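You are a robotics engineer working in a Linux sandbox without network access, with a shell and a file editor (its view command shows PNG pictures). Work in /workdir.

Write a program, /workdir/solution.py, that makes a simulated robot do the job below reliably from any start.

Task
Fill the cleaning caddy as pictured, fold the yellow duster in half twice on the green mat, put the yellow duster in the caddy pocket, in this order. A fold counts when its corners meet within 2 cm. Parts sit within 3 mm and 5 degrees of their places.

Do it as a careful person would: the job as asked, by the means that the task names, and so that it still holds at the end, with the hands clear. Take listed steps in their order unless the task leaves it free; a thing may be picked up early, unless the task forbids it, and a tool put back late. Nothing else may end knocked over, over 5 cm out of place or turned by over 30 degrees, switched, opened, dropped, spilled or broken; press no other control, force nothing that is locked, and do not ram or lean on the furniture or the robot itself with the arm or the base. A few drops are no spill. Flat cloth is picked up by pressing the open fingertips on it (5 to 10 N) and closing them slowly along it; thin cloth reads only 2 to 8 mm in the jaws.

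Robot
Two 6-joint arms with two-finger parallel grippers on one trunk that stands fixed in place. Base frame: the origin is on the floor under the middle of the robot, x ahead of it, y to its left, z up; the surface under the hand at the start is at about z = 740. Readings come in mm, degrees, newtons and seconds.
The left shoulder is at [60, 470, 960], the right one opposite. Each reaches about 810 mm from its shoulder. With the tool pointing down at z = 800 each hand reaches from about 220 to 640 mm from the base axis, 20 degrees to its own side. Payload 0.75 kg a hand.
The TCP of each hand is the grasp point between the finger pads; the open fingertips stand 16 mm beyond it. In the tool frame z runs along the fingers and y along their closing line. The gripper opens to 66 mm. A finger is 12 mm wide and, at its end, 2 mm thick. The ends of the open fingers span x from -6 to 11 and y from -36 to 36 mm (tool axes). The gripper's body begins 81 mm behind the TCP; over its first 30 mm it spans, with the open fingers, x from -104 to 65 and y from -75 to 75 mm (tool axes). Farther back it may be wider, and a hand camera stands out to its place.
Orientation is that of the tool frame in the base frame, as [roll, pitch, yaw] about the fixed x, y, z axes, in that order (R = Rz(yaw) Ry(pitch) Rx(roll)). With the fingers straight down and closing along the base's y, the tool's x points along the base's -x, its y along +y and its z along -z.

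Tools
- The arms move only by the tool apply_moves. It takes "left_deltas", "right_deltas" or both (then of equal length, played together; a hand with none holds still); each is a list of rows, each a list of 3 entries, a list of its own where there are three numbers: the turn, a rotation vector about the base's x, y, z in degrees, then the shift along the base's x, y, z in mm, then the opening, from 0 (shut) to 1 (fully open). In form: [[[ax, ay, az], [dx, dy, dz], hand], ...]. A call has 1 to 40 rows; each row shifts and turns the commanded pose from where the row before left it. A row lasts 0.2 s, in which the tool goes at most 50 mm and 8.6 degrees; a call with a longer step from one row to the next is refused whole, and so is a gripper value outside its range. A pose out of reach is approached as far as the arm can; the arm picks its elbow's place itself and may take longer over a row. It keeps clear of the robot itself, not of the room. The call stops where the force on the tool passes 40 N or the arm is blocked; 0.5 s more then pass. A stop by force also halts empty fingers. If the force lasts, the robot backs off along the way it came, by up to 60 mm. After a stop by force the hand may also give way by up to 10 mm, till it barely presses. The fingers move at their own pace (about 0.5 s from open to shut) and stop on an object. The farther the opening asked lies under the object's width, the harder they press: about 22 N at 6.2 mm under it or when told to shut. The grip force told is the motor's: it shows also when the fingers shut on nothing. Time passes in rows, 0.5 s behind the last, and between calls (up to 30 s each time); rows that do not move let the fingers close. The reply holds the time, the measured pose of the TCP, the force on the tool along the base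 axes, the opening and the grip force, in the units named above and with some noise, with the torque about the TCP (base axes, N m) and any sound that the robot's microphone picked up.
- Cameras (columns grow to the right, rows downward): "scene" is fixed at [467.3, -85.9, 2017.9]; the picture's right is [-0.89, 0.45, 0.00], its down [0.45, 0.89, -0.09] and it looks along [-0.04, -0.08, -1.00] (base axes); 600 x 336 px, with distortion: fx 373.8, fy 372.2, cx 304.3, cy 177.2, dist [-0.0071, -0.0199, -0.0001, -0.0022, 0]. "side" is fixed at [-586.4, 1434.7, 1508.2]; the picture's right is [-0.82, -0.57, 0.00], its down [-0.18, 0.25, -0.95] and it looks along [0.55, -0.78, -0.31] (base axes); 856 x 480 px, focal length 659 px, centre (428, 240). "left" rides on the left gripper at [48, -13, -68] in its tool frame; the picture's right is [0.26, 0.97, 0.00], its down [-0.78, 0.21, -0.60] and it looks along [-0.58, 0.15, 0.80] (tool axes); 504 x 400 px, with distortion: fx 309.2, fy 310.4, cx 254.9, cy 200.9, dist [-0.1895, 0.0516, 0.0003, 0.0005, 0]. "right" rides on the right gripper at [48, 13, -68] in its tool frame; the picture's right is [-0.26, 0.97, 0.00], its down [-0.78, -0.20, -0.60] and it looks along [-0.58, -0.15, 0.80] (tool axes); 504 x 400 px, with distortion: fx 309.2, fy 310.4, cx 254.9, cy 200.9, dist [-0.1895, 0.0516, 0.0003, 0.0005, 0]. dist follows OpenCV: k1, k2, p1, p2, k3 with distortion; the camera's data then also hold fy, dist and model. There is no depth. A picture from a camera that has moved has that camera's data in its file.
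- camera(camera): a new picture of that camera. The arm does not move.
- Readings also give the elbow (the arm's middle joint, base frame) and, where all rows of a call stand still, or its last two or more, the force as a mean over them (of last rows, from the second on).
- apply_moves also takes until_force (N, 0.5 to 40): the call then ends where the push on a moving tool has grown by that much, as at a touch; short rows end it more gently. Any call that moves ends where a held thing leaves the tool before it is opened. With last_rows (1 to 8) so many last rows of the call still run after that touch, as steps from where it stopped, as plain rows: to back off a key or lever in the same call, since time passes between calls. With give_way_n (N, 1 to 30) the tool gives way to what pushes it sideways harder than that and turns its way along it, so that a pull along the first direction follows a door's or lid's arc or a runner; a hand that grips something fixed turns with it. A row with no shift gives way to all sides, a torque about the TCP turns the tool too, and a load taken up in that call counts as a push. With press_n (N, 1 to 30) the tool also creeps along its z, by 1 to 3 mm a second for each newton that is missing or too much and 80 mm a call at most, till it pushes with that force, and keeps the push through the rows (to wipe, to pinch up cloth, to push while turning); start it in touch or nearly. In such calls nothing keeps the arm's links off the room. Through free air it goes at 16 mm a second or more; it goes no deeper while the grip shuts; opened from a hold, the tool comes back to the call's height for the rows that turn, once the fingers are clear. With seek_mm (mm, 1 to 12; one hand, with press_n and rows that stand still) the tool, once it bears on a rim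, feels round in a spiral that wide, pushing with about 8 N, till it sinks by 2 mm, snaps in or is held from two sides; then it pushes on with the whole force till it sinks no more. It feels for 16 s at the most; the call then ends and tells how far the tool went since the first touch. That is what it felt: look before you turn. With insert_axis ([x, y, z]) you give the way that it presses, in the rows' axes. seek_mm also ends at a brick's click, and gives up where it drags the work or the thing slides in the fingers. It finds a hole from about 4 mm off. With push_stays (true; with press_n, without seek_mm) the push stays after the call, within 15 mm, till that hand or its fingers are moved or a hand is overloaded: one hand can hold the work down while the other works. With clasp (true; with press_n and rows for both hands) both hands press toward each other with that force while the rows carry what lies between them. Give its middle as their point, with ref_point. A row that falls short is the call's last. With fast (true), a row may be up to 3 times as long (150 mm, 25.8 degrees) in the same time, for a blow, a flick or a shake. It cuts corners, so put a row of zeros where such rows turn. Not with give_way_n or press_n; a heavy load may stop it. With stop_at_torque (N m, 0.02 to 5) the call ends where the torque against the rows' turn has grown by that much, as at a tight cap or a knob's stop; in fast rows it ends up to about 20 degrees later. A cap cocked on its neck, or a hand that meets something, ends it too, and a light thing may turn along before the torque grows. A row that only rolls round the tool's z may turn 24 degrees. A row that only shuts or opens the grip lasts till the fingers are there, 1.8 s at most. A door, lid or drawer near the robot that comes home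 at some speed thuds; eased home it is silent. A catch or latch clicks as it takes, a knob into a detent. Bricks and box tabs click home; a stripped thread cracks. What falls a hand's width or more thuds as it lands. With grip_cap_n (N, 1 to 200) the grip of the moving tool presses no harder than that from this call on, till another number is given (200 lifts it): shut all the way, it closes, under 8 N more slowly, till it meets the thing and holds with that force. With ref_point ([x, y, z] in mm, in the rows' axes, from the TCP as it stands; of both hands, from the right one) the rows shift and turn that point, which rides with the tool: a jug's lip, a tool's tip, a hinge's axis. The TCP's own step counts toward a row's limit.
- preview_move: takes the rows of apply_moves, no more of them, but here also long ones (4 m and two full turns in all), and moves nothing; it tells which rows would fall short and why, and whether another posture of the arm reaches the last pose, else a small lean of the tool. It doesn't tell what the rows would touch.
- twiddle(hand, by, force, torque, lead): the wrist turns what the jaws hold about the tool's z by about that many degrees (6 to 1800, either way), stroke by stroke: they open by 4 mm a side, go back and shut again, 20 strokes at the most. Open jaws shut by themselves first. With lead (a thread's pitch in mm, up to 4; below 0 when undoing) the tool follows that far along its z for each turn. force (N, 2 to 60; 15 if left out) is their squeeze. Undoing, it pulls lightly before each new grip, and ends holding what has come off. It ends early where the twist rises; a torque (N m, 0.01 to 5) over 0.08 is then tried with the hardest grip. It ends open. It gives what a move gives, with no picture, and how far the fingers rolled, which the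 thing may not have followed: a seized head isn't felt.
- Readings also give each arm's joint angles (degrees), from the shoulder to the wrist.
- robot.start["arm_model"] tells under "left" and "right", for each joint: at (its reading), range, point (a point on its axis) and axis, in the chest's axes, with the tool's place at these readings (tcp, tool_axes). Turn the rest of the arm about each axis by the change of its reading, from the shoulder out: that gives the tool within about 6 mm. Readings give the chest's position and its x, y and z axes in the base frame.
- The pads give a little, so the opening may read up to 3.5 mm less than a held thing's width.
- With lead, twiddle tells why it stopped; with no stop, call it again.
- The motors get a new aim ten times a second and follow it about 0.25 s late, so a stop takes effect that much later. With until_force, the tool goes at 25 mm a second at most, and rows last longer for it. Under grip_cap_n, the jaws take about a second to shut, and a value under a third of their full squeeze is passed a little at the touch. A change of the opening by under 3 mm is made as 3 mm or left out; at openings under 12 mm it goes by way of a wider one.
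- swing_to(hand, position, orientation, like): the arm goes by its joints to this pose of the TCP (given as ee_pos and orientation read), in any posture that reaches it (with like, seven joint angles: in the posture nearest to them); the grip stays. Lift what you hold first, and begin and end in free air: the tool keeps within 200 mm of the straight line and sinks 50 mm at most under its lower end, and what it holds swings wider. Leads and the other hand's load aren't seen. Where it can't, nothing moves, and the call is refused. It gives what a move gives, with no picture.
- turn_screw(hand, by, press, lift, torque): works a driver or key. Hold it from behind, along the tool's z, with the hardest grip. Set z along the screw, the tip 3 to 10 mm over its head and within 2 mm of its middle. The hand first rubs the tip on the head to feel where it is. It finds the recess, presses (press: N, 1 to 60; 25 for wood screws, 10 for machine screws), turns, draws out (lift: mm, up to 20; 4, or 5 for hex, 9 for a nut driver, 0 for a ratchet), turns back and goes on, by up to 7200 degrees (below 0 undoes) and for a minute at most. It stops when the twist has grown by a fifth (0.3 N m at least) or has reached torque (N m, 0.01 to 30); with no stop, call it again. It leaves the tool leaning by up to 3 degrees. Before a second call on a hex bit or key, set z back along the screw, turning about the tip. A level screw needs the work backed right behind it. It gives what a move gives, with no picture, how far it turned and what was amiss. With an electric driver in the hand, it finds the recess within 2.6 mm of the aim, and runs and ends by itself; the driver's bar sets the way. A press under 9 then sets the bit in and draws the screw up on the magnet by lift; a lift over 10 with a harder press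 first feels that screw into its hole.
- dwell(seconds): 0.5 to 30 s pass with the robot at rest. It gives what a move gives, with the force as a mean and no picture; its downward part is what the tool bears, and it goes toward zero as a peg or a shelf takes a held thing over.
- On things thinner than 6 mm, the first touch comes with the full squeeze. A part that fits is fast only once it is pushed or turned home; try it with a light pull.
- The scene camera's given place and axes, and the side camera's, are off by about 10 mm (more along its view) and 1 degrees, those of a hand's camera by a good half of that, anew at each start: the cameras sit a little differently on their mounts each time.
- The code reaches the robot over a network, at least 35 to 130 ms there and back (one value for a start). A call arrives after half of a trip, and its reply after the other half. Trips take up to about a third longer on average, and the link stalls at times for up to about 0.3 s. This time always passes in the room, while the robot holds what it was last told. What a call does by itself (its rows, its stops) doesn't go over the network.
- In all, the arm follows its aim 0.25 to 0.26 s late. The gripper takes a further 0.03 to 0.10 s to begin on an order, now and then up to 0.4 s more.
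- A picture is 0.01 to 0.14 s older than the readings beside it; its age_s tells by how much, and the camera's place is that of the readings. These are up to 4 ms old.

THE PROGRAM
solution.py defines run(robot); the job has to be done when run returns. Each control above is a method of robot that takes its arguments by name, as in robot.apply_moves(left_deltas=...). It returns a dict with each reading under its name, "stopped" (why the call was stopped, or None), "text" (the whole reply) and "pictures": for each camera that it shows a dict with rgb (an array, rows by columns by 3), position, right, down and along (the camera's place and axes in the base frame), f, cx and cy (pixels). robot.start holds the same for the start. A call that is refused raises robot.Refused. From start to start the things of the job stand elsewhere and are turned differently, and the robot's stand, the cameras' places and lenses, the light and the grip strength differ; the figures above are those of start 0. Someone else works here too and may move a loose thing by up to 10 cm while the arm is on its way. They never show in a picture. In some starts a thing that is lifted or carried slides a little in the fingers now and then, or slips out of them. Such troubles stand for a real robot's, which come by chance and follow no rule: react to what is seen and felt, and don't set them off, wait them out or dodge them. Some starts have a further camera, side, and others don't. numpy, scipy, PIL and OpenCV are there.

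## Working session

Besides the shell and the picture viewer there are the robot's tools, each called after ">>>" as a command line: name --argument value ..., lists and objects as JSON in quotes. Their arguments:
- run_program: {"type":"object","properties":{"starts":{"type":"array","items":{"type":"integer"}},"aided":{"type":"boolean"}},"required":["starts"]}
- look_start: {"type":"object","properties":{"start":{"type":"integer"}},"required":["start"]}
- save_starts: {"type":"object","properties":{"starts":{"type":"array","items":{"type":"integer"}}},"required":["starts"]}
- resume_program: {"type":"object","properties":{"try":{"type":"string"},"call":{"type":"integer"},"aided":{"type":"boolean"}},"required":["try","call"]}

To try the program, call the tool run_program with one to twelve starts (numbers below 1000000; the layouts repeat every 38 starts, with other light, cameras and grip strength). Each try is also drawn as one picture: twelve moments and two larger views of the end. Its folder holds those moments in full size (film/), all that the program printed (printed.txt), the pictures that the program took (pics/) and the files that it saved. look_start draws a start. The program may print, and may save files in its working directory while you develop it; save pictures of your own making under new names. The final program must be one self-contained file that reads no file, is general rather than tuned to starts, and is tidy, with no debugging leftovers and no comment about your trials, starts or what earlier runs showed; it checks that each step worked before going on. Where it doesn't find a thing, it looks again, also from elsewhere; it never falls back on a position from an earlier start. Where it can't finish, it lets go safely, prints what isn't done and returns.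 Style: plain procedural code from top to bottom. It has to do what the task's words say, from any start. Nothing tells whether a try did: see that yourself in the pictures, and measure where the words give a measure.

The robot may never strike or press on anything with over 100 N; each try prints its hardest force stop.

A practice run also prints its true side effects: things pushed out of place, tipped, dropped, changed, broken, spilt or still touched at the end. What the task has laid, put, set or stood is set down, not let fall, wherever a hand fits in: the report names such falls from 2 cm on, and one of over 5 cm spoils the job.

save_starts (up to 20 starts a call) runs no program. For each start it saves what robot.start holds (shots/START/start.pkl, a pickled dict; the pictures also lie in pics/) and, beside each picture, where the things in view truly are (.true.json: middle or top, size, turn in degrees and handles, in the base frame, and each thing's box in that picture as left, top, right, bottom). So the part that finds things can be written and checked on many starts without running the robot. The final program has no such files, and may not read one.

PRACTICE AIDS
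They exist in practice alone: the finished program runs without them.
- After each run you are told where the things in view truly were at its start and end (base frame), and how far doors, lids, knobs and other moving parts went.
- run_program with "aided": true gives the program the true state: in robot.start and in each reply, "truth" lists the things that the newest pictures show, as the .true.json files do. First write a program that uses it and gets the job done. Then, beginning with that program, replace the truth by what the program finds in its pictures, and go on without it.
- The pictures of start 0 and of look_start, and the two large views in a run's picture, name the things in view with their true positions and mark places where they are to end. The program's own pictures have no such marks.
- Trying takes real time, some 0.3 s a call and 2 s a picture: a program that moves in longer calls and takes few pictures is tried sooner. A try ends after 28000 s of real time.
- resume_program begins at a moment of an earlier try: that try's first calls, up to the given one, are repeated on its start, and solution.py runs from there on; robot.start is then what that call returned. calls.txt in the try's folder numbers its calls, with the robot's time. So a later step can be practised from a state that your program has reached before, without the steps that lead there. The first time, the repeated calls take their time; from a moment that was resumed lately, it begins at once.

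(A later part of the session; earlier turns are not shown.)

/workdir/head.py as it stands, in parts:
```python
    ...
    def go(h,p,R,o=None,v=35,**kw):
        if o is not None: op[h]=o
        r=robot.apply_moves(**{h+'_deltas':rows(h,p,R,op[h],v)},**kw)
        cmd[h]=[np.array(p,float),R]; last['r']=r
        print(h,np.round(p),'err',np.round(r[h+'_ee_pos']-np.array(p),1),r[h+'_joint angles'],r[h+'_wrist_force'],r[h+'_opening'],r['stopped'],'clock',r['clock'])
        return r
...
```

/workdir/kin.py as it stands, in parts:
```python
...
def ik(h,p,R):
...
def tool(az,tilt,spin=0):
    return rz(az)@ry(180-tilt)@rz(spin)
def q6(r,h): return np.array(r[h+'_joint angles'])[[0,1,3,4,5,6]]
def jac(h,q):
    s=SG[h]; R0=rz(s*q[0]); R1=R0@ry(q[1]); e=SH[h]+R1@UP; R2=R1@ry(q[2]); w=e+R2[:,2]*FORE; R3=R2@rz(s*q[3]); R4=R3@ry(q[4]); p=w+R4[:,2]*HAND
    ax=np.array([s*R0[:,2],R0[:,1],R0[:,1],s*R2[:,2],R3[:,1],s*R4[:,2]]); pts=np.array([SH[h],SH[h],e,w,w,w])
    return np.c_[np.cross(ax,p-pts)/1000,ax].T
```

View /workdir/v/a.png

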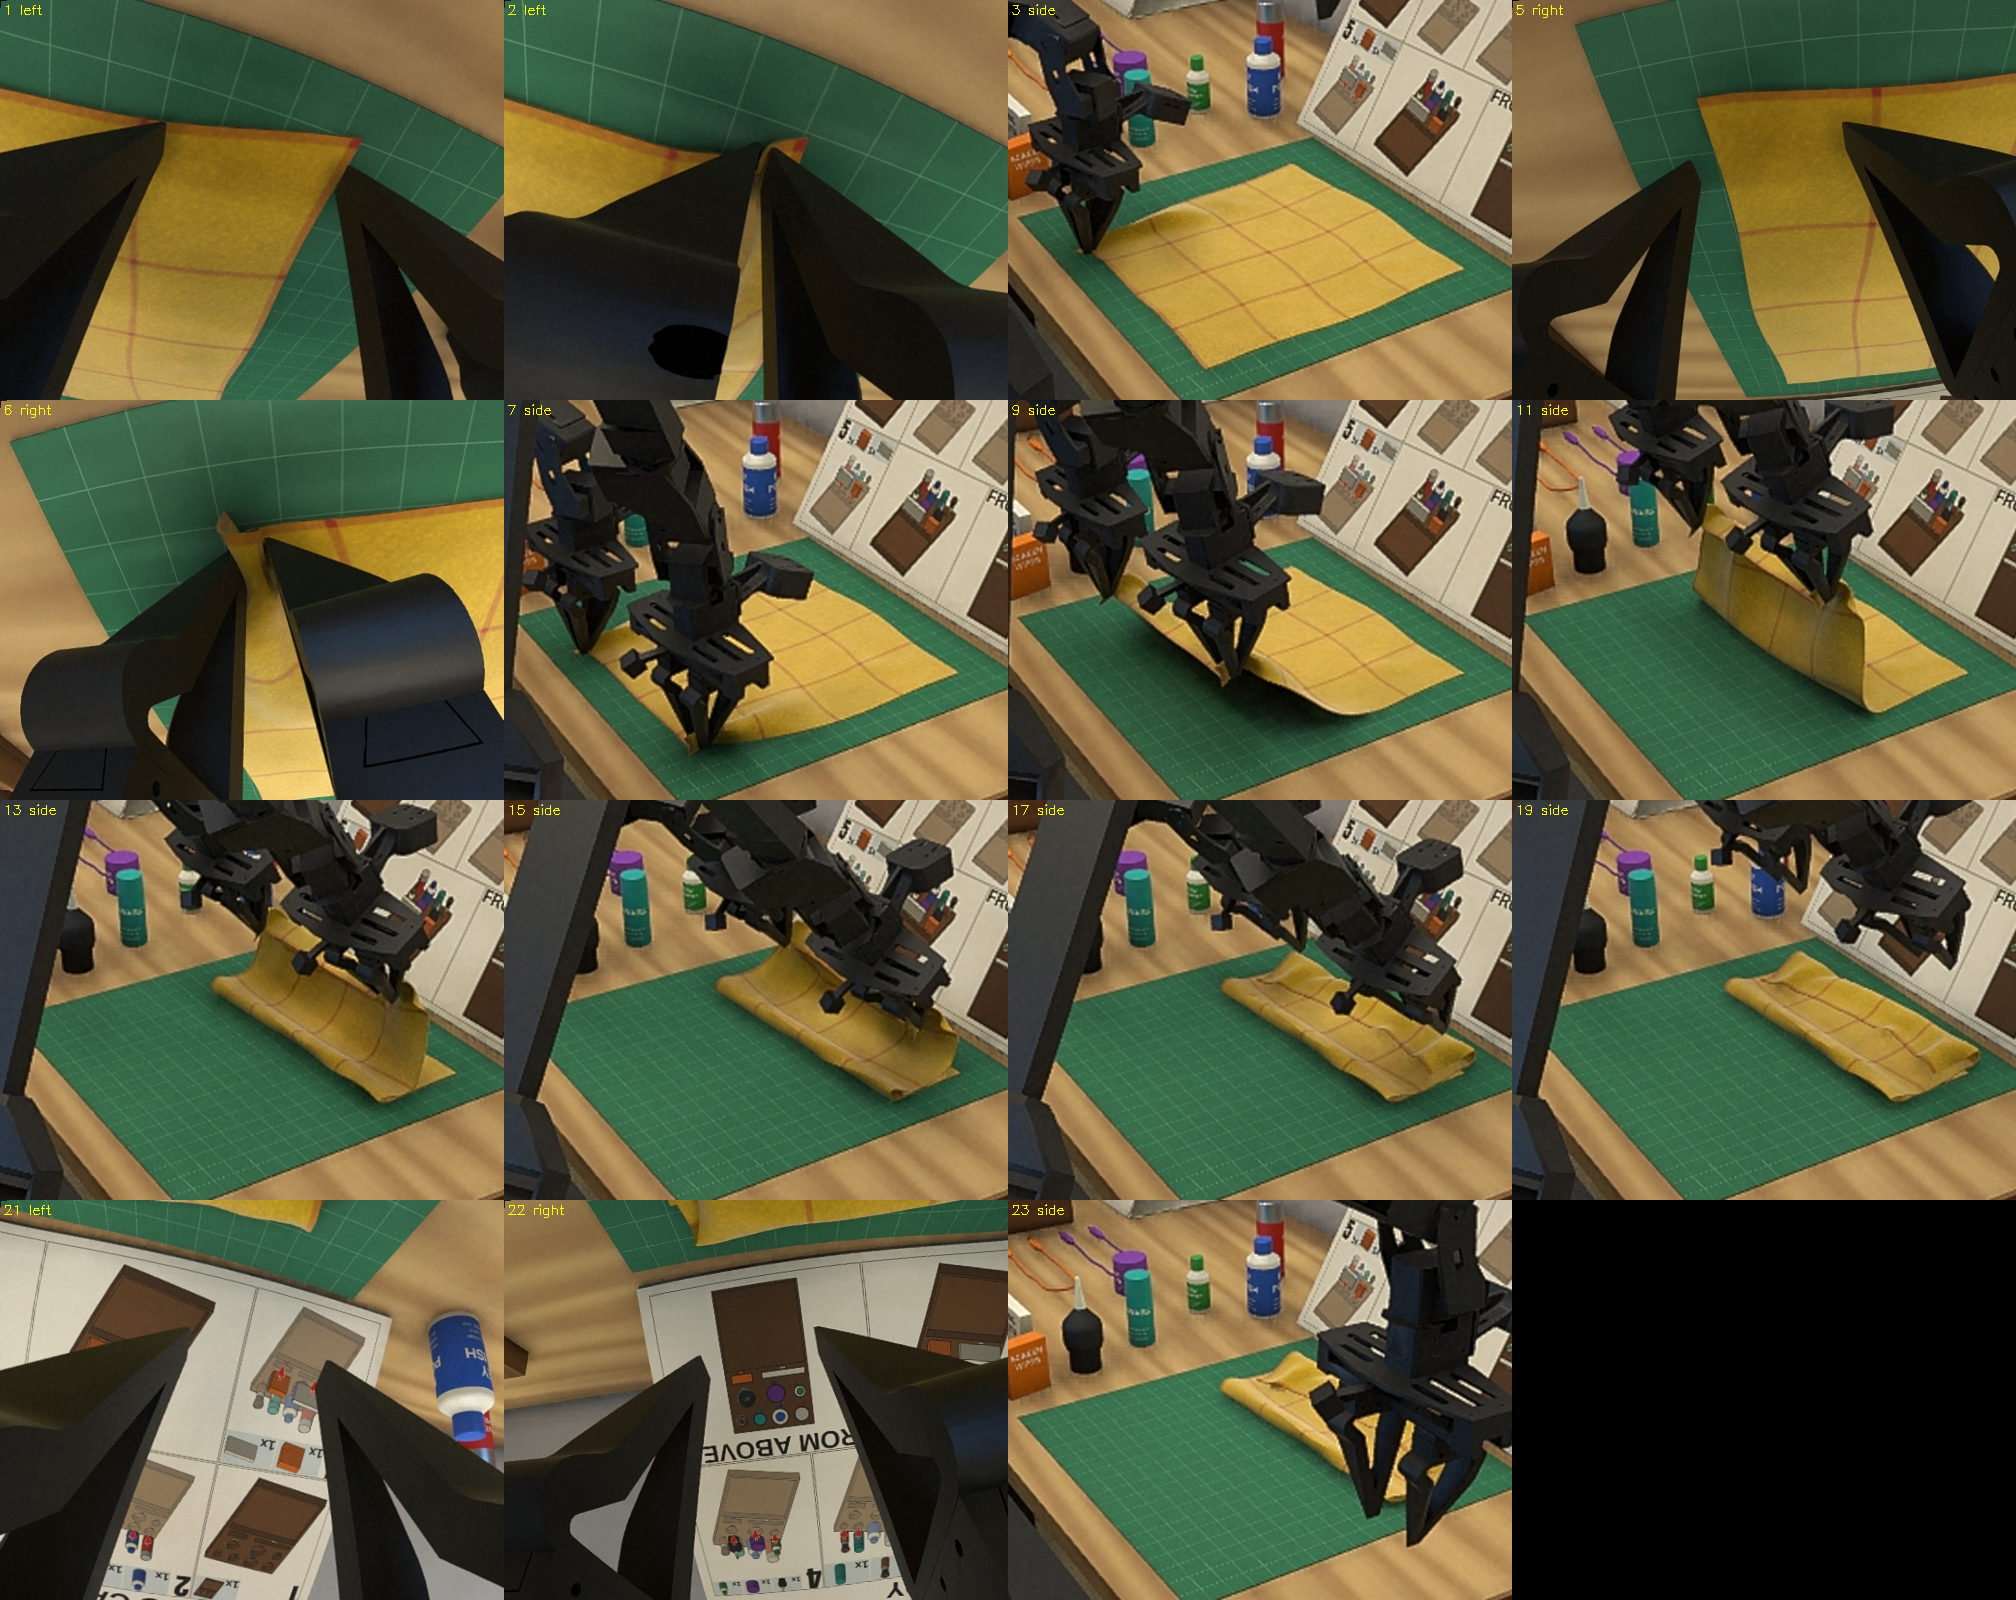

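```bash
cd /workdir; cat > plot.py <<'E'
import numpy as np, cv2
COL=[(200,0,0),(0,0,220),(0,150,0),(0,140,200),(160,0,160),(100,100,0),(0,0,0),(120,120,250),(250,150,100),(90,200,90)]
def panel(series,title='',w=320,h=240,line=False):
    im=np.full((h,w,3),255,np.uint8)
    X=np.concatenate([np.asarray(s[0],float) for s in series]); Y=np.concatenate([np.asarray(s[1],float) for s in series])
    x0,x1,y0,y1=X.min(),X.max()+1e-9,Y.min(),Y.max()+1e-9
    f=lambda x,y:(int(15+(x-x0)/(x1-x0)*(w-30)),int(h-20-(y-y0)/(y1-y0)*(h-45)))
    cv2.line(im,f(x0,0),f(x1,0),(210,210,210)); cv2.line(im,f(0,y0),f(0,y1),(210,210,210))
    for k,(x,y) in enumerate(series):
        pts=[f(a,b) for a,b in zip(x,y)]
        for p in pts: cv2.circle(im,p,2,COL[k%10],-1)
        if line: cv2.polylines(im,[np.array(pts)],False,COL[k%10])
    cv2.putText(im,f'{title} y {y0:.3g}..{y1:.3g}',(3,13),0,.42,(0,0,0)); cv2.putText(im,f'x {x0:.3g}..{x1:.3g}',(3,h-4),0,.42,(0,0,0))
    cv2.rectangle(im,(0,0),(w-1,h-1),(0,0,0))
    return im
def grid(ps,cols,out):
    while len(ps)%cols: ps.append(ps[0]*0)
    cv2.imwrite(out,np.vstack([np.hstack(ps[i:i+cols]) for i in range(0,len(ps),cols)]))
E
python3 - <<'E'
import pickle
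from kin import *
from plot import *
S=[]
for run in ['004_start0','005_start41','005_start49','005_start97','005_start66']:
  L=pickle.load(open(f'runs/{run}/log.pkl','rb'))
  for h in ('left','right'):
    E=[];T=[];D=[];prev=None
    for l in L:
        if l['cam']!=h or l['tag'] not in('caddy','mat'): continue
        r=l['read']; q=q6(r,h); qc=ik(h,*l['cmd'][h])
        tau=jac(h,q).T@np.r_[r[h+'_wrist_force'],r[h+'_moment']]
        if prev is not None: E.append(qc-q); T.append(tau); D.append(qc-prev)
        prev=qc
    if E: S.append(tuple(map(np.array,(E,T,D))))
grid([panel([(E[:,j],T[:,j]) for E,T,D in S],f'tau vs e J{j+1}') for j in range(6)]+[panel([(np.clip(D[:,j],-10,10),E[:,j]) for E,T,D in S],f'e vs dq J{j+1}') for j in range(6)],6,'v/p.png')
E
```

```text
(no output)
```

View /workdir/v/p.png

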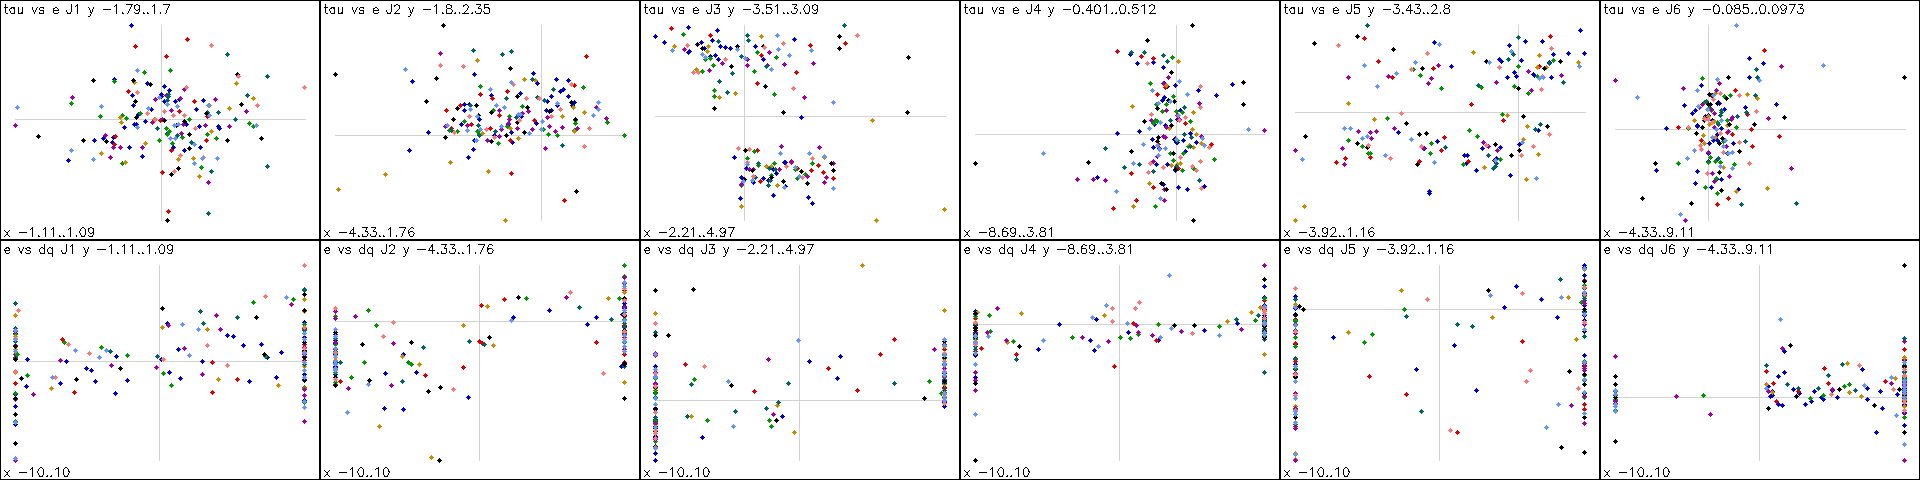

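```bash
cd /workdir; cat > b4.py <<'E'
def body(robot,go,snap,T,cmd,last,op,rows):
    h='right'; rec=[]
    def step(tag,d,n=1,still=0,rv=(0,0,0),**kw):
        d=np.array(d,float); rv=np.array(rv,float)
        r=robot.apply_moves(right_deltas=[[list(rv/n),list(d/n),1.0]]*n+[[[0,0,0],[0,0,0],1.0]]*still,**kw)
        cmd[h]=[cmd[h][0]+d,Rot.from_rotvec(rv,degrees=True).as_matrix()@cmd[h][1]]
        rec.append((tag,list(cmd[h]),{k:v for k,v in r.items() if k not in('pictures','truth')}))
    def dwell(s):
        r=robot.dwell(seconds=s); rec.append(('dwell',list(cmd[h]),{k:v for k,v in r.items() if k not in('pictures','truth')}))
    go(h,[500,-400,900],tool(0,10))
    for i in range(3): dwell(.5)
    for i in range(4): step('zero',[0,0,0])
    for ax in range(3):
        e=np.eye(3)[ax]
        for i in range(8): step('+1',e)
        for i in range(12): step('-1',-e)
        for i in range(2): dwell(.5)
        for i in range(3):
            step('+40',e*40,2); step('-40',-e*40,2)
        for i in range(2):
            step('+40s',e*40,8,2); step('-40s',-e*40,8,2)
    r=robot.swing_to(hand=h,position=[500,-400,900],orientation=[180,10,180]); cmd[h]=[np.array([500,-400,900.]),tool(0,10)]
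    rec.append(('swing',list(cmd[h]),{k:v for k,v in r.items() if k not in('pictures','truth')})); dwell(.5); step('zero',[0,0,0])
    for i in range(10): step('dn2',[0,0,-2])
    pickle.dump(rec,open('rec.pkl','wb'))
E
cat kin.py head.py b4.py > solution.py
```

```text
(no output)
```

>>> run_program --starts '[24]'

```text
start 24: the program ran to its end; ended at 117 s after 117 calls; force stops 0; side effects: none; picture: runs/007_start24/film.png
truly, at the start (base frame, mm): cleaning caddy middle [533.0, -518.0, 753.0], turned -92.0 degrees; contact spray can middle [695.0, 291.0, 792.0], turned 4.0 degrees; key polish bottle middle [628.0, 195.0, 788.0], turned 156.0 degrees; swab tube middle [468.0, 201.0, 782.0], turned -130.0 degrees; key brush middle [349.0, 369.0, 786.0], turned -141.0 degrees; head cleaner bottle middle [567.0, 247.0, 775.0], turned 18.0 degrees; fader grease pot middle [524.0, 349.0, 763.0], turned 174.0 degrees; dust blower middle [386.0, 174.0, 794.0], turned 65.0 degrees; cleaning cassette box middle [334.0, 254.0, 773.0], turned -90.0 degrees; screen wipes pack middle [310.0, 158.0, 770.0], turned 12.0 degrees; yellow duster middle [457.0, -100.0, 743.0], its own corners [[298.0, 31.0, 743.0], [324.0, -249.0, 744.0], [607.0, -227.0, 743.0], [581.0, 53.0, 743.0]], 100% lying open; green mat top [460.0, -85.0, 742.0], turned -90.0 degrees; caddy pocket top [460.0, -515.0, 746.0], turned -92.0 degrees; yellow patch plug middle [343.0, 634.0, 745.0], turned -177.0 degrees; yellow patch plug middle [387.0, 634.0, 745.0], turned -176.0 degrees; modular synth middle [490.0, 805.0, 772.0], turned -90.0 degrees
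truly, at the end (base frame, mm): cleaning caddy middle [533.0, -518.0, 753.0], turned -92.0 degrees; contact spray can middle [695.0, 291.0, 792.0], turned 4.0 degrees; key polish bottle middle [628.0, 195.0, 788.0], turned 156.0 degrees; swab tube middle [468.0, 201.0, 782.0], turned -130.0 degrees; key brush middle [349.0, 369.0, 786.0], turned -141.0 degrees; head cleaner bottle middle [567.0, 247.0, 775.0], turned 18.0 degrees; fader grease pot middle [524.0, 349.0, 763.0], turned 174.0 degrees; dust blower middle [386.0, 174.0, 794.0], turned 65.0 degrees; cleaning cassette box middle [334.0, 254.0, 773.0], turned -90.0 degrees; screen wipes pack middle [310.0, 158.0, 770.0], turned 12.0 degrees; yellow duster middle [457.0, -100.0, 743.0], its own corners [[298.0, 31.0, 743.0], [324.0, -249.0, 744.0], [607.0, -227.0, 743.0], [581.0, 53.0, 743.0]], 100% lying open; green mat top [460.0, -85.0, 742.0], turned -90.0 degrees; caddy pocket top [460.0, -515.0, 746.0], turned -92.0 degrees; yellow patch plug middle [343.0, 634.0, 745.0], turned -177.0 degrees; yellow patch plug middle [387.0, 634.0, 745.0], turned -176.0 degrees; modular synth middle [490.0, 805.0, 772.0], turned -90.0 degrees
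right [ 500 -400  900] err [-1.4  0.5  4.7] [9.7, 15.8, 0.0, 100.1, -1.6, 54.0, 10.6] [1.4, -0.3, 2.4] 66.0 None clock 2.0
```

```bash
cd /workdir; python3 - <<'E'
import pickle,glob
from kin import *
np.set_printoptions(precision=1,suppress=True,linewidth=200,sign=' ',floatmode='fixed')
rec=pickle.load(open(sorted(glob.glob('runs/*/rec.pkl'))[-1],'rb')); h='right'
for i,(tag,c,r) in enumerate(rec):
    if 39<i<71: continue
    q=q6(r,h); qc=ik(h,*c); tau=jac(h,q).T@np.r_[r[h+'_wrist_force'],r[h+'_moment']]
    print('%-5s'%tag,r['clock'],np.array(r[h+'_ee_pos'])-c[0],q-qc,tau)
E
```

```text
dwell 3.0 [-1.4  0.6  4.2] [-0.1 -0.7  0.2  0.5  0.2 -0.3] [ 0.3 -1.1 -0.9  0.1 -0.1 -0.0]
dwell 4.1 [-1.5  0.6  3.9] [-0.1 -0.7  0.2  0.5  0.2 -0.3] [-0.2 -1.1 -0.8 -0.0 -0.0  0.0]
dwell 5.1 [-1.7  0.6  3.7] [-0.1 -0.7  0.3  0.5  0.2 -0.3] [ 0.1 -0.7 -0.8  0.0 -0.1  0.0]
zero  5.9 [-1.9  0.5  3.5] [-0.1 -0.7  0.3  0.5  0.2 -0.3] [-0.7 -0.9 -0.6 -0.2  0.0  0.0]
zero  6.6 [-2.0  0.5  3.4] [-0.1 -0.7  0.3  0.5  0.2 -0.3] [ 0.4 -0.8 -0.1  0.2  0.3  0.0]
zero  7.4 [-2.0  0.5  3.1] [-0.1 -0.6  0.3  0.5  0.2 -0.3] [ 0.1 -1.0 -0.8  0.1 -0.1  0.0]
zero  8.1 [-2.1  0.5  3.0] [-0.1 -0.6  0.3  0.5  0.1 -0.3] [-0.1 -0.9 -0.3  0.0  0.2  0.0]
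+1    8.8 [-3.0  0.7  2.0] [-0.1 -0.7  0.6  0.5  0.0 -0.4] [ 0.1 -0.2  0.9  0.0  0.8 -0.0]
+1    9.6 [-4.2  0.5  0.8] [-0.1 -0.7  0.8  0.5 -0.0 -0.3] [-0.2  0.4  1.9 -0.0  1.1  0.0]
+1    10.3 [-5.4  0.4 -0.7] [-0.0 -0.7  1.1  0.5 -0.1 -0.3] [ 0.1 -0.1  1.7  0.0  1.2 -0.0]
+1    11.1 [-5.1  0.7 -0.4] [-0.0 -0.7  1.0  0.5 -0.1 -0.4] [-0.3  0.8  2.4 -0.1  1.2  0.0]
+1    11.8 [-4.9  0.8  0.0] [ 0.0 -0.7  1.1  0.5 -0.1 -0.3] [-0.3  1.0  2.9 -0.0  1.4  0.0]
+1    12.6 [-5.1  0.7 -0.6] [ 0.0 -0.7  1.2  0.5 -0.2 -0.3] [ 0.3  0.1  1.9  0.1  1.2 -0.0]
+1    13.3 [-5.3  0.8 -0.2] [ 0.1 -0.8  1.1  0.5 -0.2 -0.4] [ 0.2  0.8  2.4  0.1  1.1 -0.0]
+1    14.1 [-5.1  0.6 -0.5] [ 0.1 -0.7  1.2  0.4 -0.3 -0.4] [-0.0  0.5  2.4  0.0  1.3  0.0]
-1    14.8 [-3.9  0.6 -0.4] [ 0.1 -0.5  0.9  0.5 -0.2 -0.4] [ 0.1  0.7  1.5  0.0  0.6 -0.0]
-1    15.6 [-2.9  0.6 -0.4] [-0.1 -0.3  0.7  0.5 -0.1 -0.4] [ 0.1  0.0  0.5 -0.0  0.3 -0.0]
-1    16.3 [-1.9  0.5 -0.4] [-0.1 -0.1  0.4  0.5 -0.0 -0.4] [ 0.0 -0.1 -1.0  0.0 -0.6  0.0]
-1    17.1 [-1.6  0.4 -1.0] [-0.1 -0.1  0.2  0.5  0.1 -0.5] [ 0.4 -1.0 -2.1  0.1 -1.0 -0.0]
-1    17.8 [-1.8  0.4 -2.4] [-0.1  0.1  0.2  0.5  0.1 -0.5] [ 0.3 -0.7 -1.9  0.1 -0.9 -0.0]
-1    18.6 [-2.2  0.2 -4.1] [-0.2  0.3  0.3  0.5  0.1 -0.5] [ 0.4 -0.3 -1.8  0.1 -1.0  0.0]
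-1    19.3 [-2.6  0.0 -5.2] [-0.2  0.4  0.3  0.5  0.1 -0.6] [-0.3  0.0 -2.0 -0.2 -1.2 -0.0]
-1    20.1 [-2.1 -0.2 -5.8] [-0.2  0.6  0.2  0.5  0.1 -0.6] [ 0.1 -0.2 -1.9 -0.0 -1.1 -0.0]
-1    20.8 [-2.7 -0.7 -7.3] [-0.2  0.8  0.3  0.5  0.1 -0.6] [ 0.1  0.2 -2.2  0.0 -1.4 -0.0]
-1    21.6 [-2.4 -0.4 -7.3] [-0.2  0.8  0.2  0.5  0.1 -0.7] [ 0.3 -0.1 -2.5  0.1 -1.5 -0.0]
-1    22.3 [-1.7 -0.5 -7.6] [-0.3  0.9  0.1  0.5  0.2 -0.6] [-0.3 -0.0 -2.4 -0.1 -1.4 -0.0]
-1    23.0 [-2.2 -0.6 -7.3] [-0.3  0.8  0.2  0.5  0.2 -0.6] [ 0.5  0.2 -2.0  0.2 -1.3  0.0]
dwell 24.1 [-2.3 -0.7 -7.2] [-0.3  0.8  0.2  0.5  0.2 -0.6] [ 0.1  0.1 -2.2  0.0 -1.4 -0.0]
dwell 25.1 [-2.4 -0.7 -7.1] [-0.3  0.8  0.3  0.5  0.2 -0.6] [-0.0  0.3 -1.6 -0.0 -1.1 -0.0]
+40   26.1 [-5.8  0.9 -2.3] [ 0.1 -0.7  1.5  0.4 -0.5 -0.3] [ 0.3  0.5  2.3  0.0  1.3 -0.0]
-40   27.0 [-1.9 -1.0 -7.4] [-0.3  0.9  0.1  0.6  0.1 -0.6] [-0.2  0.2 -2.1 -0.1 -1.4  0.0]
+40   28.0 [-5.8  0.8 -1.9] [ 0.1 -0.8  1.5  0.4 -0.4 -0.3] [ 0.6  0.4  2.1  0.2  1.2 -0.0]
-40   28.9 [-0.8 -0.9 -7.4] [-0.3  1.1 -0.2  0.6  0.2 -0.6] [-0.1 -0.2 -2.6  0.1 -1.6  0.1]
+40   29.9 [-6.1  0.3 -0.8] [-0.0 -0.8  1.4  0.4 -0.3 -0.3] [-0.1  0.5  2.2 -0.1  1.2  0.0]
-40   30.8 [-1.8 -1.5 -6.9] [-0.4  0.9  0.0  0.6  0.3 -0.6] [ 0.0 -0.0 -2.2  0.0 -1.4  0.0]
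+40s  33.4 [-4.9  0.6 -0.7] [ 0.1 -0.6  1.2  0.4 -0.2 -0.4] [ 0.6  0.4  2.0  0.2  1.2 -0.0]
-40s  35.9 [-2.6 -1.6 -7.1] [-0.4  0.8  0.2  0.6  0.2 -0.6] [-0.5  0.4 -2.2 -0.1 -1.5  0.0]
+40s  38.5 [-5.2  0.4 -1.5] [-0.0 -0.6  1.3  0.4 -0.3 -0.4] [-0.0  0.4  2.2 -0.1  1.3 -0.0]
-40s  41.0 [-2.4 -1.3 -7.1] [-0.3  0.8  0.1  0.6  0.2 -0.6] [-0.3 -0.3 -2.5 -0.0 -1.4  0.0]
+1    41.8 [-3.0 -1.7 -7.4] [-0.3  0.7  0.4  0.7  0.1 -0.7] [-0.3 -0.2 -2.6 -0.0 -1.5  0.0]
+1    74.7 [-2.6  0.3 -7.9] [-0.0  0.8  0.3  0.4 -0.0 -0.4] [-0.2  0.2 -1.8 -0.2 -1.2 -0.0]
+1    75.4 [-2.8  0.3 -8.8] [-0.0  0.8  0.4  0.4 -0.1 -0.4] [ 0.3  1.3 -0.6  0.1 -1.0 -0.0]
+1    76.2 [-3.3  0.0 -9.1] [-0.0  0.8  0.5  0.4 -0.2 -0.4] [ 0.2  1.2 -0.6  0.0 -1.0 -0.0]
+1    76.9 [ -3.8  -0.1 -10.0] [-0.0  0.9  0.6  0.4 -0.1 -0.4] [-0.2  0.7 -0.9 -0.2 -0.9 -0.0]
+1    77.7 [ -3.9   0.0 -10.2] [-0.0  0.9  0.7  0.4 -0.3 -0.4] [ 0.0  0.3 -0.9 -0.0 -0.8 -0.0]
+1    78.4 [-4.4 -0.1 -9.9] [-0.0  0.8  0.8  0.4 -0.2 -0.4] [ 0.1  1.1 -0.1 -0.0 -0.6 -0.0]
+1    79.1 [-4.7 -0.3 -9.9] [-0.0  0.7  0.9  0.4 -0.2 -0.4] [ 0.2  1.0 -0.5 -0.0 -0.9 -0.0]
+1    79.9 [-4.9 -0.3 -9.7] [-0.0  0.6  0.9  0.4 -0.2 -0.3] [ 0.3  1.2 -0.1  0.0 -0.6 -0.0]
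-1    80.6 [-4.9 -0.3 -8.5] [-0.0  0.5  0.8  0.4 -0.0 -0.4] [ 0.1  1.1  0.2 -0.0 -0.3 -0.0]
-1    81.4 [-4.7 -0.3 -7.2] [-0.0  0.5  0.7  0.4  0.1 -0.4] [ 0.2  0.9  0.6 -0.0  0.0 -0.0]
-1    82.1 [-4.3 -0.1 -6.0] [-0.0  0.4  0.6  0.4  0.1 -0.5] [ 0.4  0.5 -0.7  0.1 -0.5 -0.0]
-1    82.9 [-3.9  0.0 -4.9] [-0.0  0.3  0.5  0.4  0.2 -0.5] [ 0.1 -0.2 -1.1 -0.1 -0.6 -0.0]
-1    83.6 [-3.4  0.1 -3.8] [-0.0  0.2  0.4  0.4  0.1 -0.5] [ 0.0  0.1 -1.2 -0.1 -0.7 -0.0]
-1    84.4 [-3.1  0.2 -2.7] [-0.0  0.0  0.4  0.4  0.2 -0.5] [ 0.5  0.1 -0.7  0.1 -0.4 -0.0]
-1    85.1 [-2.5  0.0 -1.5] [-0.0 -0.1  0.3  0.4  0.3 -0.5] [ 0.2 -0.2 -0.8  0.0 -0.4 -0.0]
-1    85.9 [-1.9  0.3 -0.9] [-0.0 -0.1  0.2  0.4  0.1 -0.5] [ 0.1 -0.5 -1.4 -0.0 -0.7 -0.0]
-1    86.6 [-1.9  0.2 -0.2] [-0.0 -0.2  0.3  0.4  0.2 -0.5] [-0.0 -0.8 -1.4 -0.0 -0.5  0.0]
-1    87.4 [-1.4  0.3  0.8] [-0.0 -0.3  0.2  0.4  0.2 -0.5] [ 0.2 -0.5 -1.2  0.0 -0.5  0.0]
-1    88.1 [-1.5  0.4  1.3] [-0.0 -0.4  0.3  0.4  0.2 -0.5] [-0.1 -0.9 -1.5 -0.1 -0.6 -0.0]
-1    88.8 [-1.3  0.4  2.2] [-0.0 -0.5  0.2  0.4  0.2 -0.5] [ 0.1 -1.2 -1.3 -0.0 -0.3 -0.0]
dwell 89.9 [-1.4  0.4  2.0] [-0.0 -0.5  0.2  0.4  0.1 -0.5] [ 0.0 -0.8 -0.8 -0.1 -0.1 -0.0]
dwell 91.0 [-1.5  0.4  1.8] [-0.0 -0.5  0.3  0.4  0.1 -0.5] [ 0.0 -0.7 -0.6 -0.0 -0.0  0.0]
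+40   91.9 [ -4.9  -0.5 -11.1] [-0.1  0.8  0.9  0.3 -0.2 -0.3] [-0.2  1.6  0.8 -0.1 -0.2 -0.0]
-40   92.8 [-1.0  0.5  5.5] [-0.0 -0.8  0.0  0.5  0.4 -0.5] [-0.3 -1.5 -1.4 -0.1 -0.2  0.0]
+40   93.8 [ -5.0  -0.6 -11.5] [-0.1  0.8  1.0  0.4 -0.3 -0.4] [-0.0  1.9  1.3 -0.1  0.0 -0.0]
-40   94.7 [-0.8  0.4  4.5] [-0.1 -0.7  0.2  0.5  0.2 -0.6] [-0.0 -0.8 -0.7 -0.0 -0.1 -0.0]
+40   95.7 [ -4.9  -0.4 -11.9] [-0.1  0.9  1.0  0.4 -0.3 -0.5] [ 0.5  1.5  0.8  0.1 -0.2 -0.0]
-40   96.6 [-1.8  0.4  4.9] [-0.1 -0.8  0.2  0.5  0.3 -0.6] [ 0.2 -0.9 -1.2  0.1 -0.4  0.0]
+40s  99.2 [ -4.9  -0.7 -11.7] [-0.1  0.8  1.0  0.4 -0.3 -0.4] [-0.1  1.8  0.9 -0.1 -0.3 -0.1]
-40s  101.7 [-1.3  0.3  4.1] [-0.1 -0.8  0.3  0.5  0.1 -0.6] [-0.0 -1.0 -0.8 -0.0 -0.1  0.0]
+40s  104.3 [ -4.9  -0.6 -11.3] [-0.1  0.8  1.0  0.4 -0.2 -0.5] [-0.2  1.7  1.1 -0.1 -0.1 -0.0]
-40s  106.8 [-1.8  0.3  4.5] [-0.1 -0.9  0.3  0.5  0.2 -0.7] [ 0.4 -1.2 -1.3  0.1 -0.3  0.0]
swing 107.6 [-4.5 -1.7 -6.2] [-0.1  0.3  0.8  0.0 -0.1  0.1] [-0.4  0.5  2.3 -0.1  1.2  0.0]
dwell 108.7 [-4.2 -1.7 -6.1] [-0.1  0.3  0.8  0.0 -0.1  0.2] [-0.1  0.7  2.2  0.1  1.1  0.0]
zero  109.4 [-4.1 -1.6 -6.0] [-0.1  0.3  0.7  0.0 -0.1  0.2] [-0.5  0.3  1.9 -0.0  1.1  0.0]
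dn2   110.1 [-4.2 -1.6 -5.5] [-0.1  0.3  0.6  0.0  0.3  0.2] [-0.4 -0.4  1.0 -0.1  0.9  0.0]
dn2   110.9 [-3.2 -1.5 -4.7] [-0.1  0.3  0.4  0.0  0.2  0.2] [-0.0 -0.4  0.6  0.1  0.6  0.0]
dn2   111.6 [-2.4 -1.1 -4.1] [-0.1  0.4  0.2  0.0  0.2  0.2] [ 0.1 -0.7  0.0  0.1  0.4  0.0]
dn2   112.4 [-1.2 -0.8 -2.0] [-0.1  0.2  0.1  0.0  0.2  0.1] [-0.4 -1.1 -1.1 -0.1 -0.2  0.0]
dn2   113.1 [-0.9 -0.8 -1.3] [-0.1  0.1 -0.0  0.0  0.3  0.1] [-0.4 -0.9 -0.8 -0.1 -0.1  0.0]
dn2   113.9 [-0.9 -0.7 -1.6] [-0.1  0.2  0.0  0.1  0.2  0.1] [-0.3 -1.0 -0.9 -0.1 -0.1  0.0]
dn2   114.6 [-1.2 -0.8 -1.9] [-0.1  0.3 -0.0  0.1  0.3  0.1] [ 0.0 -1.6 -1.4  0.1 -0.3  0.1]
dn2   115.4 [-0.7 -0.7 -1.8] [-0.1  0.3 -0.1 -0.0  0.3  0.1] [ 0.2 -1.5 -1.3  0.1 -0.2 -0.0]
dn2   116.1 [-0.7 -0.6 -2.2] [-0.1  0.3 -0.1 -0.0  0.2  0.2] [-0.1 -1.2 -1.1  0.0 -0.2  0.1]
dn2   116.9 [-1.2 -0.6 -2.0] [-0.1  0.2  0.0  0.0  0.3  0.1] [-0.2 -1.2 -1.0 -0.0 -0.1  0.0]
```

```bash
cd /workdir && ls && cat kin.py head.py && wc -l *.py
```

```text
an2.py
b1.py
b2.py
b3.py
b4.py
cad.py
cadgeo.pkl
errfit.py
head.py
kin.py
mont.py
pics
plot.py
poses0.pkl
poses41.pkl
poses49.pkl
poses66.pkl
poses97.pkl
runs
sheet.py
shots
solution.py
start0
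v
vis.py
import numpy as np
from scipy.spatial.transform import Rotation as Rot
def rz(a):
    c,s=np.cos(np.radians(a)),np.sin(np.radians(a)); return np.array([[c,-s,0],[s,c,0],[0,0,1.]])
def ry(a):
    c,s=np.cos(np.radians(a)),np.sin(np.radians(a)); return np.array([[c,0,s],[0,1.,0],[-s,0,c]])
def rx(a):
    c,s=np.cos(np.radians(a)),np.sin(np.radians(a)); return np.array([[1.,0,0],[0,c,-s],[0,s,c]])
SH={'left':np.array([60,470,960.]),'right':np.array([60,-470,960.])}
SG={'left':-1,'right':1}
UP=np.array([59.55,0,300.]); FORE=300.; HAND=199.7
def fk(h,q):
    # q: 6 read joint angles
    s=SG[h]
    R=rz(s*q[0])@ry(q[1]); e=SH[h]+R@UP
    R=R@ry(q[2]); w=e+R[:,2]*FORE
    R=R@rz(s*q[3])@ry(q[4])@rz(s*q[5])
    return w+R[:,2]*HAND,R,e,w
def ik(h,p,R):
    s=SG[h]; w=p-R[:,2]*HAND-SH[h]
    a=np.degrees(np.arctan2(w[1],w[0])); r=np.hypot(w[0],w[1]); d=np.hypot(r,w[2]); U=np.linalg.norm(UP)
    c=(d*d-U*U-FORE**2)/(2*U*FORE)
    if abs(c)>1: return None
    b=np.arccos(c); off=np.degrees(np.arctan2(UP[0],UP[2]))
    q2=np.degrees(np.arctan2(r,w[2])-np.arctan2(FORE*np.sin(b),U+FORE*np.cos(b)))-off
    q3=np.degrees(b)+off
    M=(rz(a)@ry(q2+q3)).T@R
    q5=np.degrees(np.arccos(np.clip(M[2,2],-1,1))); q4=np.degrees(np.arctan2(M[1,2],M[0,2])); q6=np.degrees(np.arctan2(M[2,1],-M[2,0]))
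    return np.array([s*a,q2,q3,s*q4,q5,s*q6])
def tool(az,tilt,spin=0):
    return rz(az)@ry(180-tilt)@rz(spin)
def q6(r,h): return np.array(r[h+'_joint angles'])[[0,1,3,4,5,6]]
def jac(h,q):
    s=SG[h]; R0=rz(s*q[0]); R1=R0@ry(q[1]); e=SH[h]+R1@UP; R2=R1@ry(q[2]); w=e+R2[:,2]*FORE; R3=R2@rz(s*q[3]); R4=R3@ry(q[4]); p=w+R4[:,2]*HAND
    ax=np.array([s*R0[:,2],R0[:,1],R0[:,1],s*R2[:,2],R3[:,1],s*R4[:,2]]); pts=np.array([SH[h],SH[h],e,w,w,w])
    return np.c_[np.cross(ax,p-pts)/1000,ax].T
import pickle, time
def run(robot):
    last={'r':robot.start}
    cmd={h:[np.array(robot.start[h+'_ee_pos']),Rot.from_euler('xyz',robot.start[h+'_orientation'],degrees=True).as_matrix()] for h in('left','right')}
    op={'left':1.0,'right':1.0}
    log=[]
    def rows(h,p,R,o,v=35):
        p=np.array(p,float)
        d=p-cmd[h][0]; rv=Rot.from_matrix(R@cmd[h][1].T).as_rotvec(degrees=True)
        n=int(max(1,np.ceil(np.linalg.norm(d)/v),np.ceil(np.linalg.norm(rv)/7)))
        return [[list(rv/n),list(d/n),o]]*n
    def go(h,p,R,o=None,v=35,**kw):
        if o is not None: op[h]=o
        r=robot.apply_moves(**{h+'_deltas':rows(h,p,R,op[h],v)},**kw)
        cmd[h]=[np.array(p,float),R]; last['r']=r
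        print(h,np.round(p),'err',np.round(r[h+'_ee_pos']-np.array(p),1),r[h+'_joint angles'],r[h+'_wrist_force'],r[h+'_opening'],r['stopped'],'clock',r['clock'])
        return r
    def snap(c,tag=''):
        r=robot.camera(camera=c)
        log.append(dict(cam=c,tag=tag,pic=r['pictures'][c],read={k:v for k,v in last['r'].items() if k not in('pictures','text','arm_model')},cmd={h:list(cmd[h]) for h in cmd},truth=r.get('truth')))
        return r
    T={t['name']:t for t in robot.start.get('truth',[])}
    try:
        body(robot,go,snap,T,cmd,last,op,rows)
    finally:
        pickle.dump(log,open('log.pkl','wb'))
   18 an2.py
   33 b1.py
   36 b2.py
   32 b3.py
   25 b4.py
   70 cad.py
   47 errfit.py
   26 head.py
   36 kin.py
   17 mont.py
   18 plot.py
   13 sheet.py
   87 solution.py
   18 vis.py
  476 total
```

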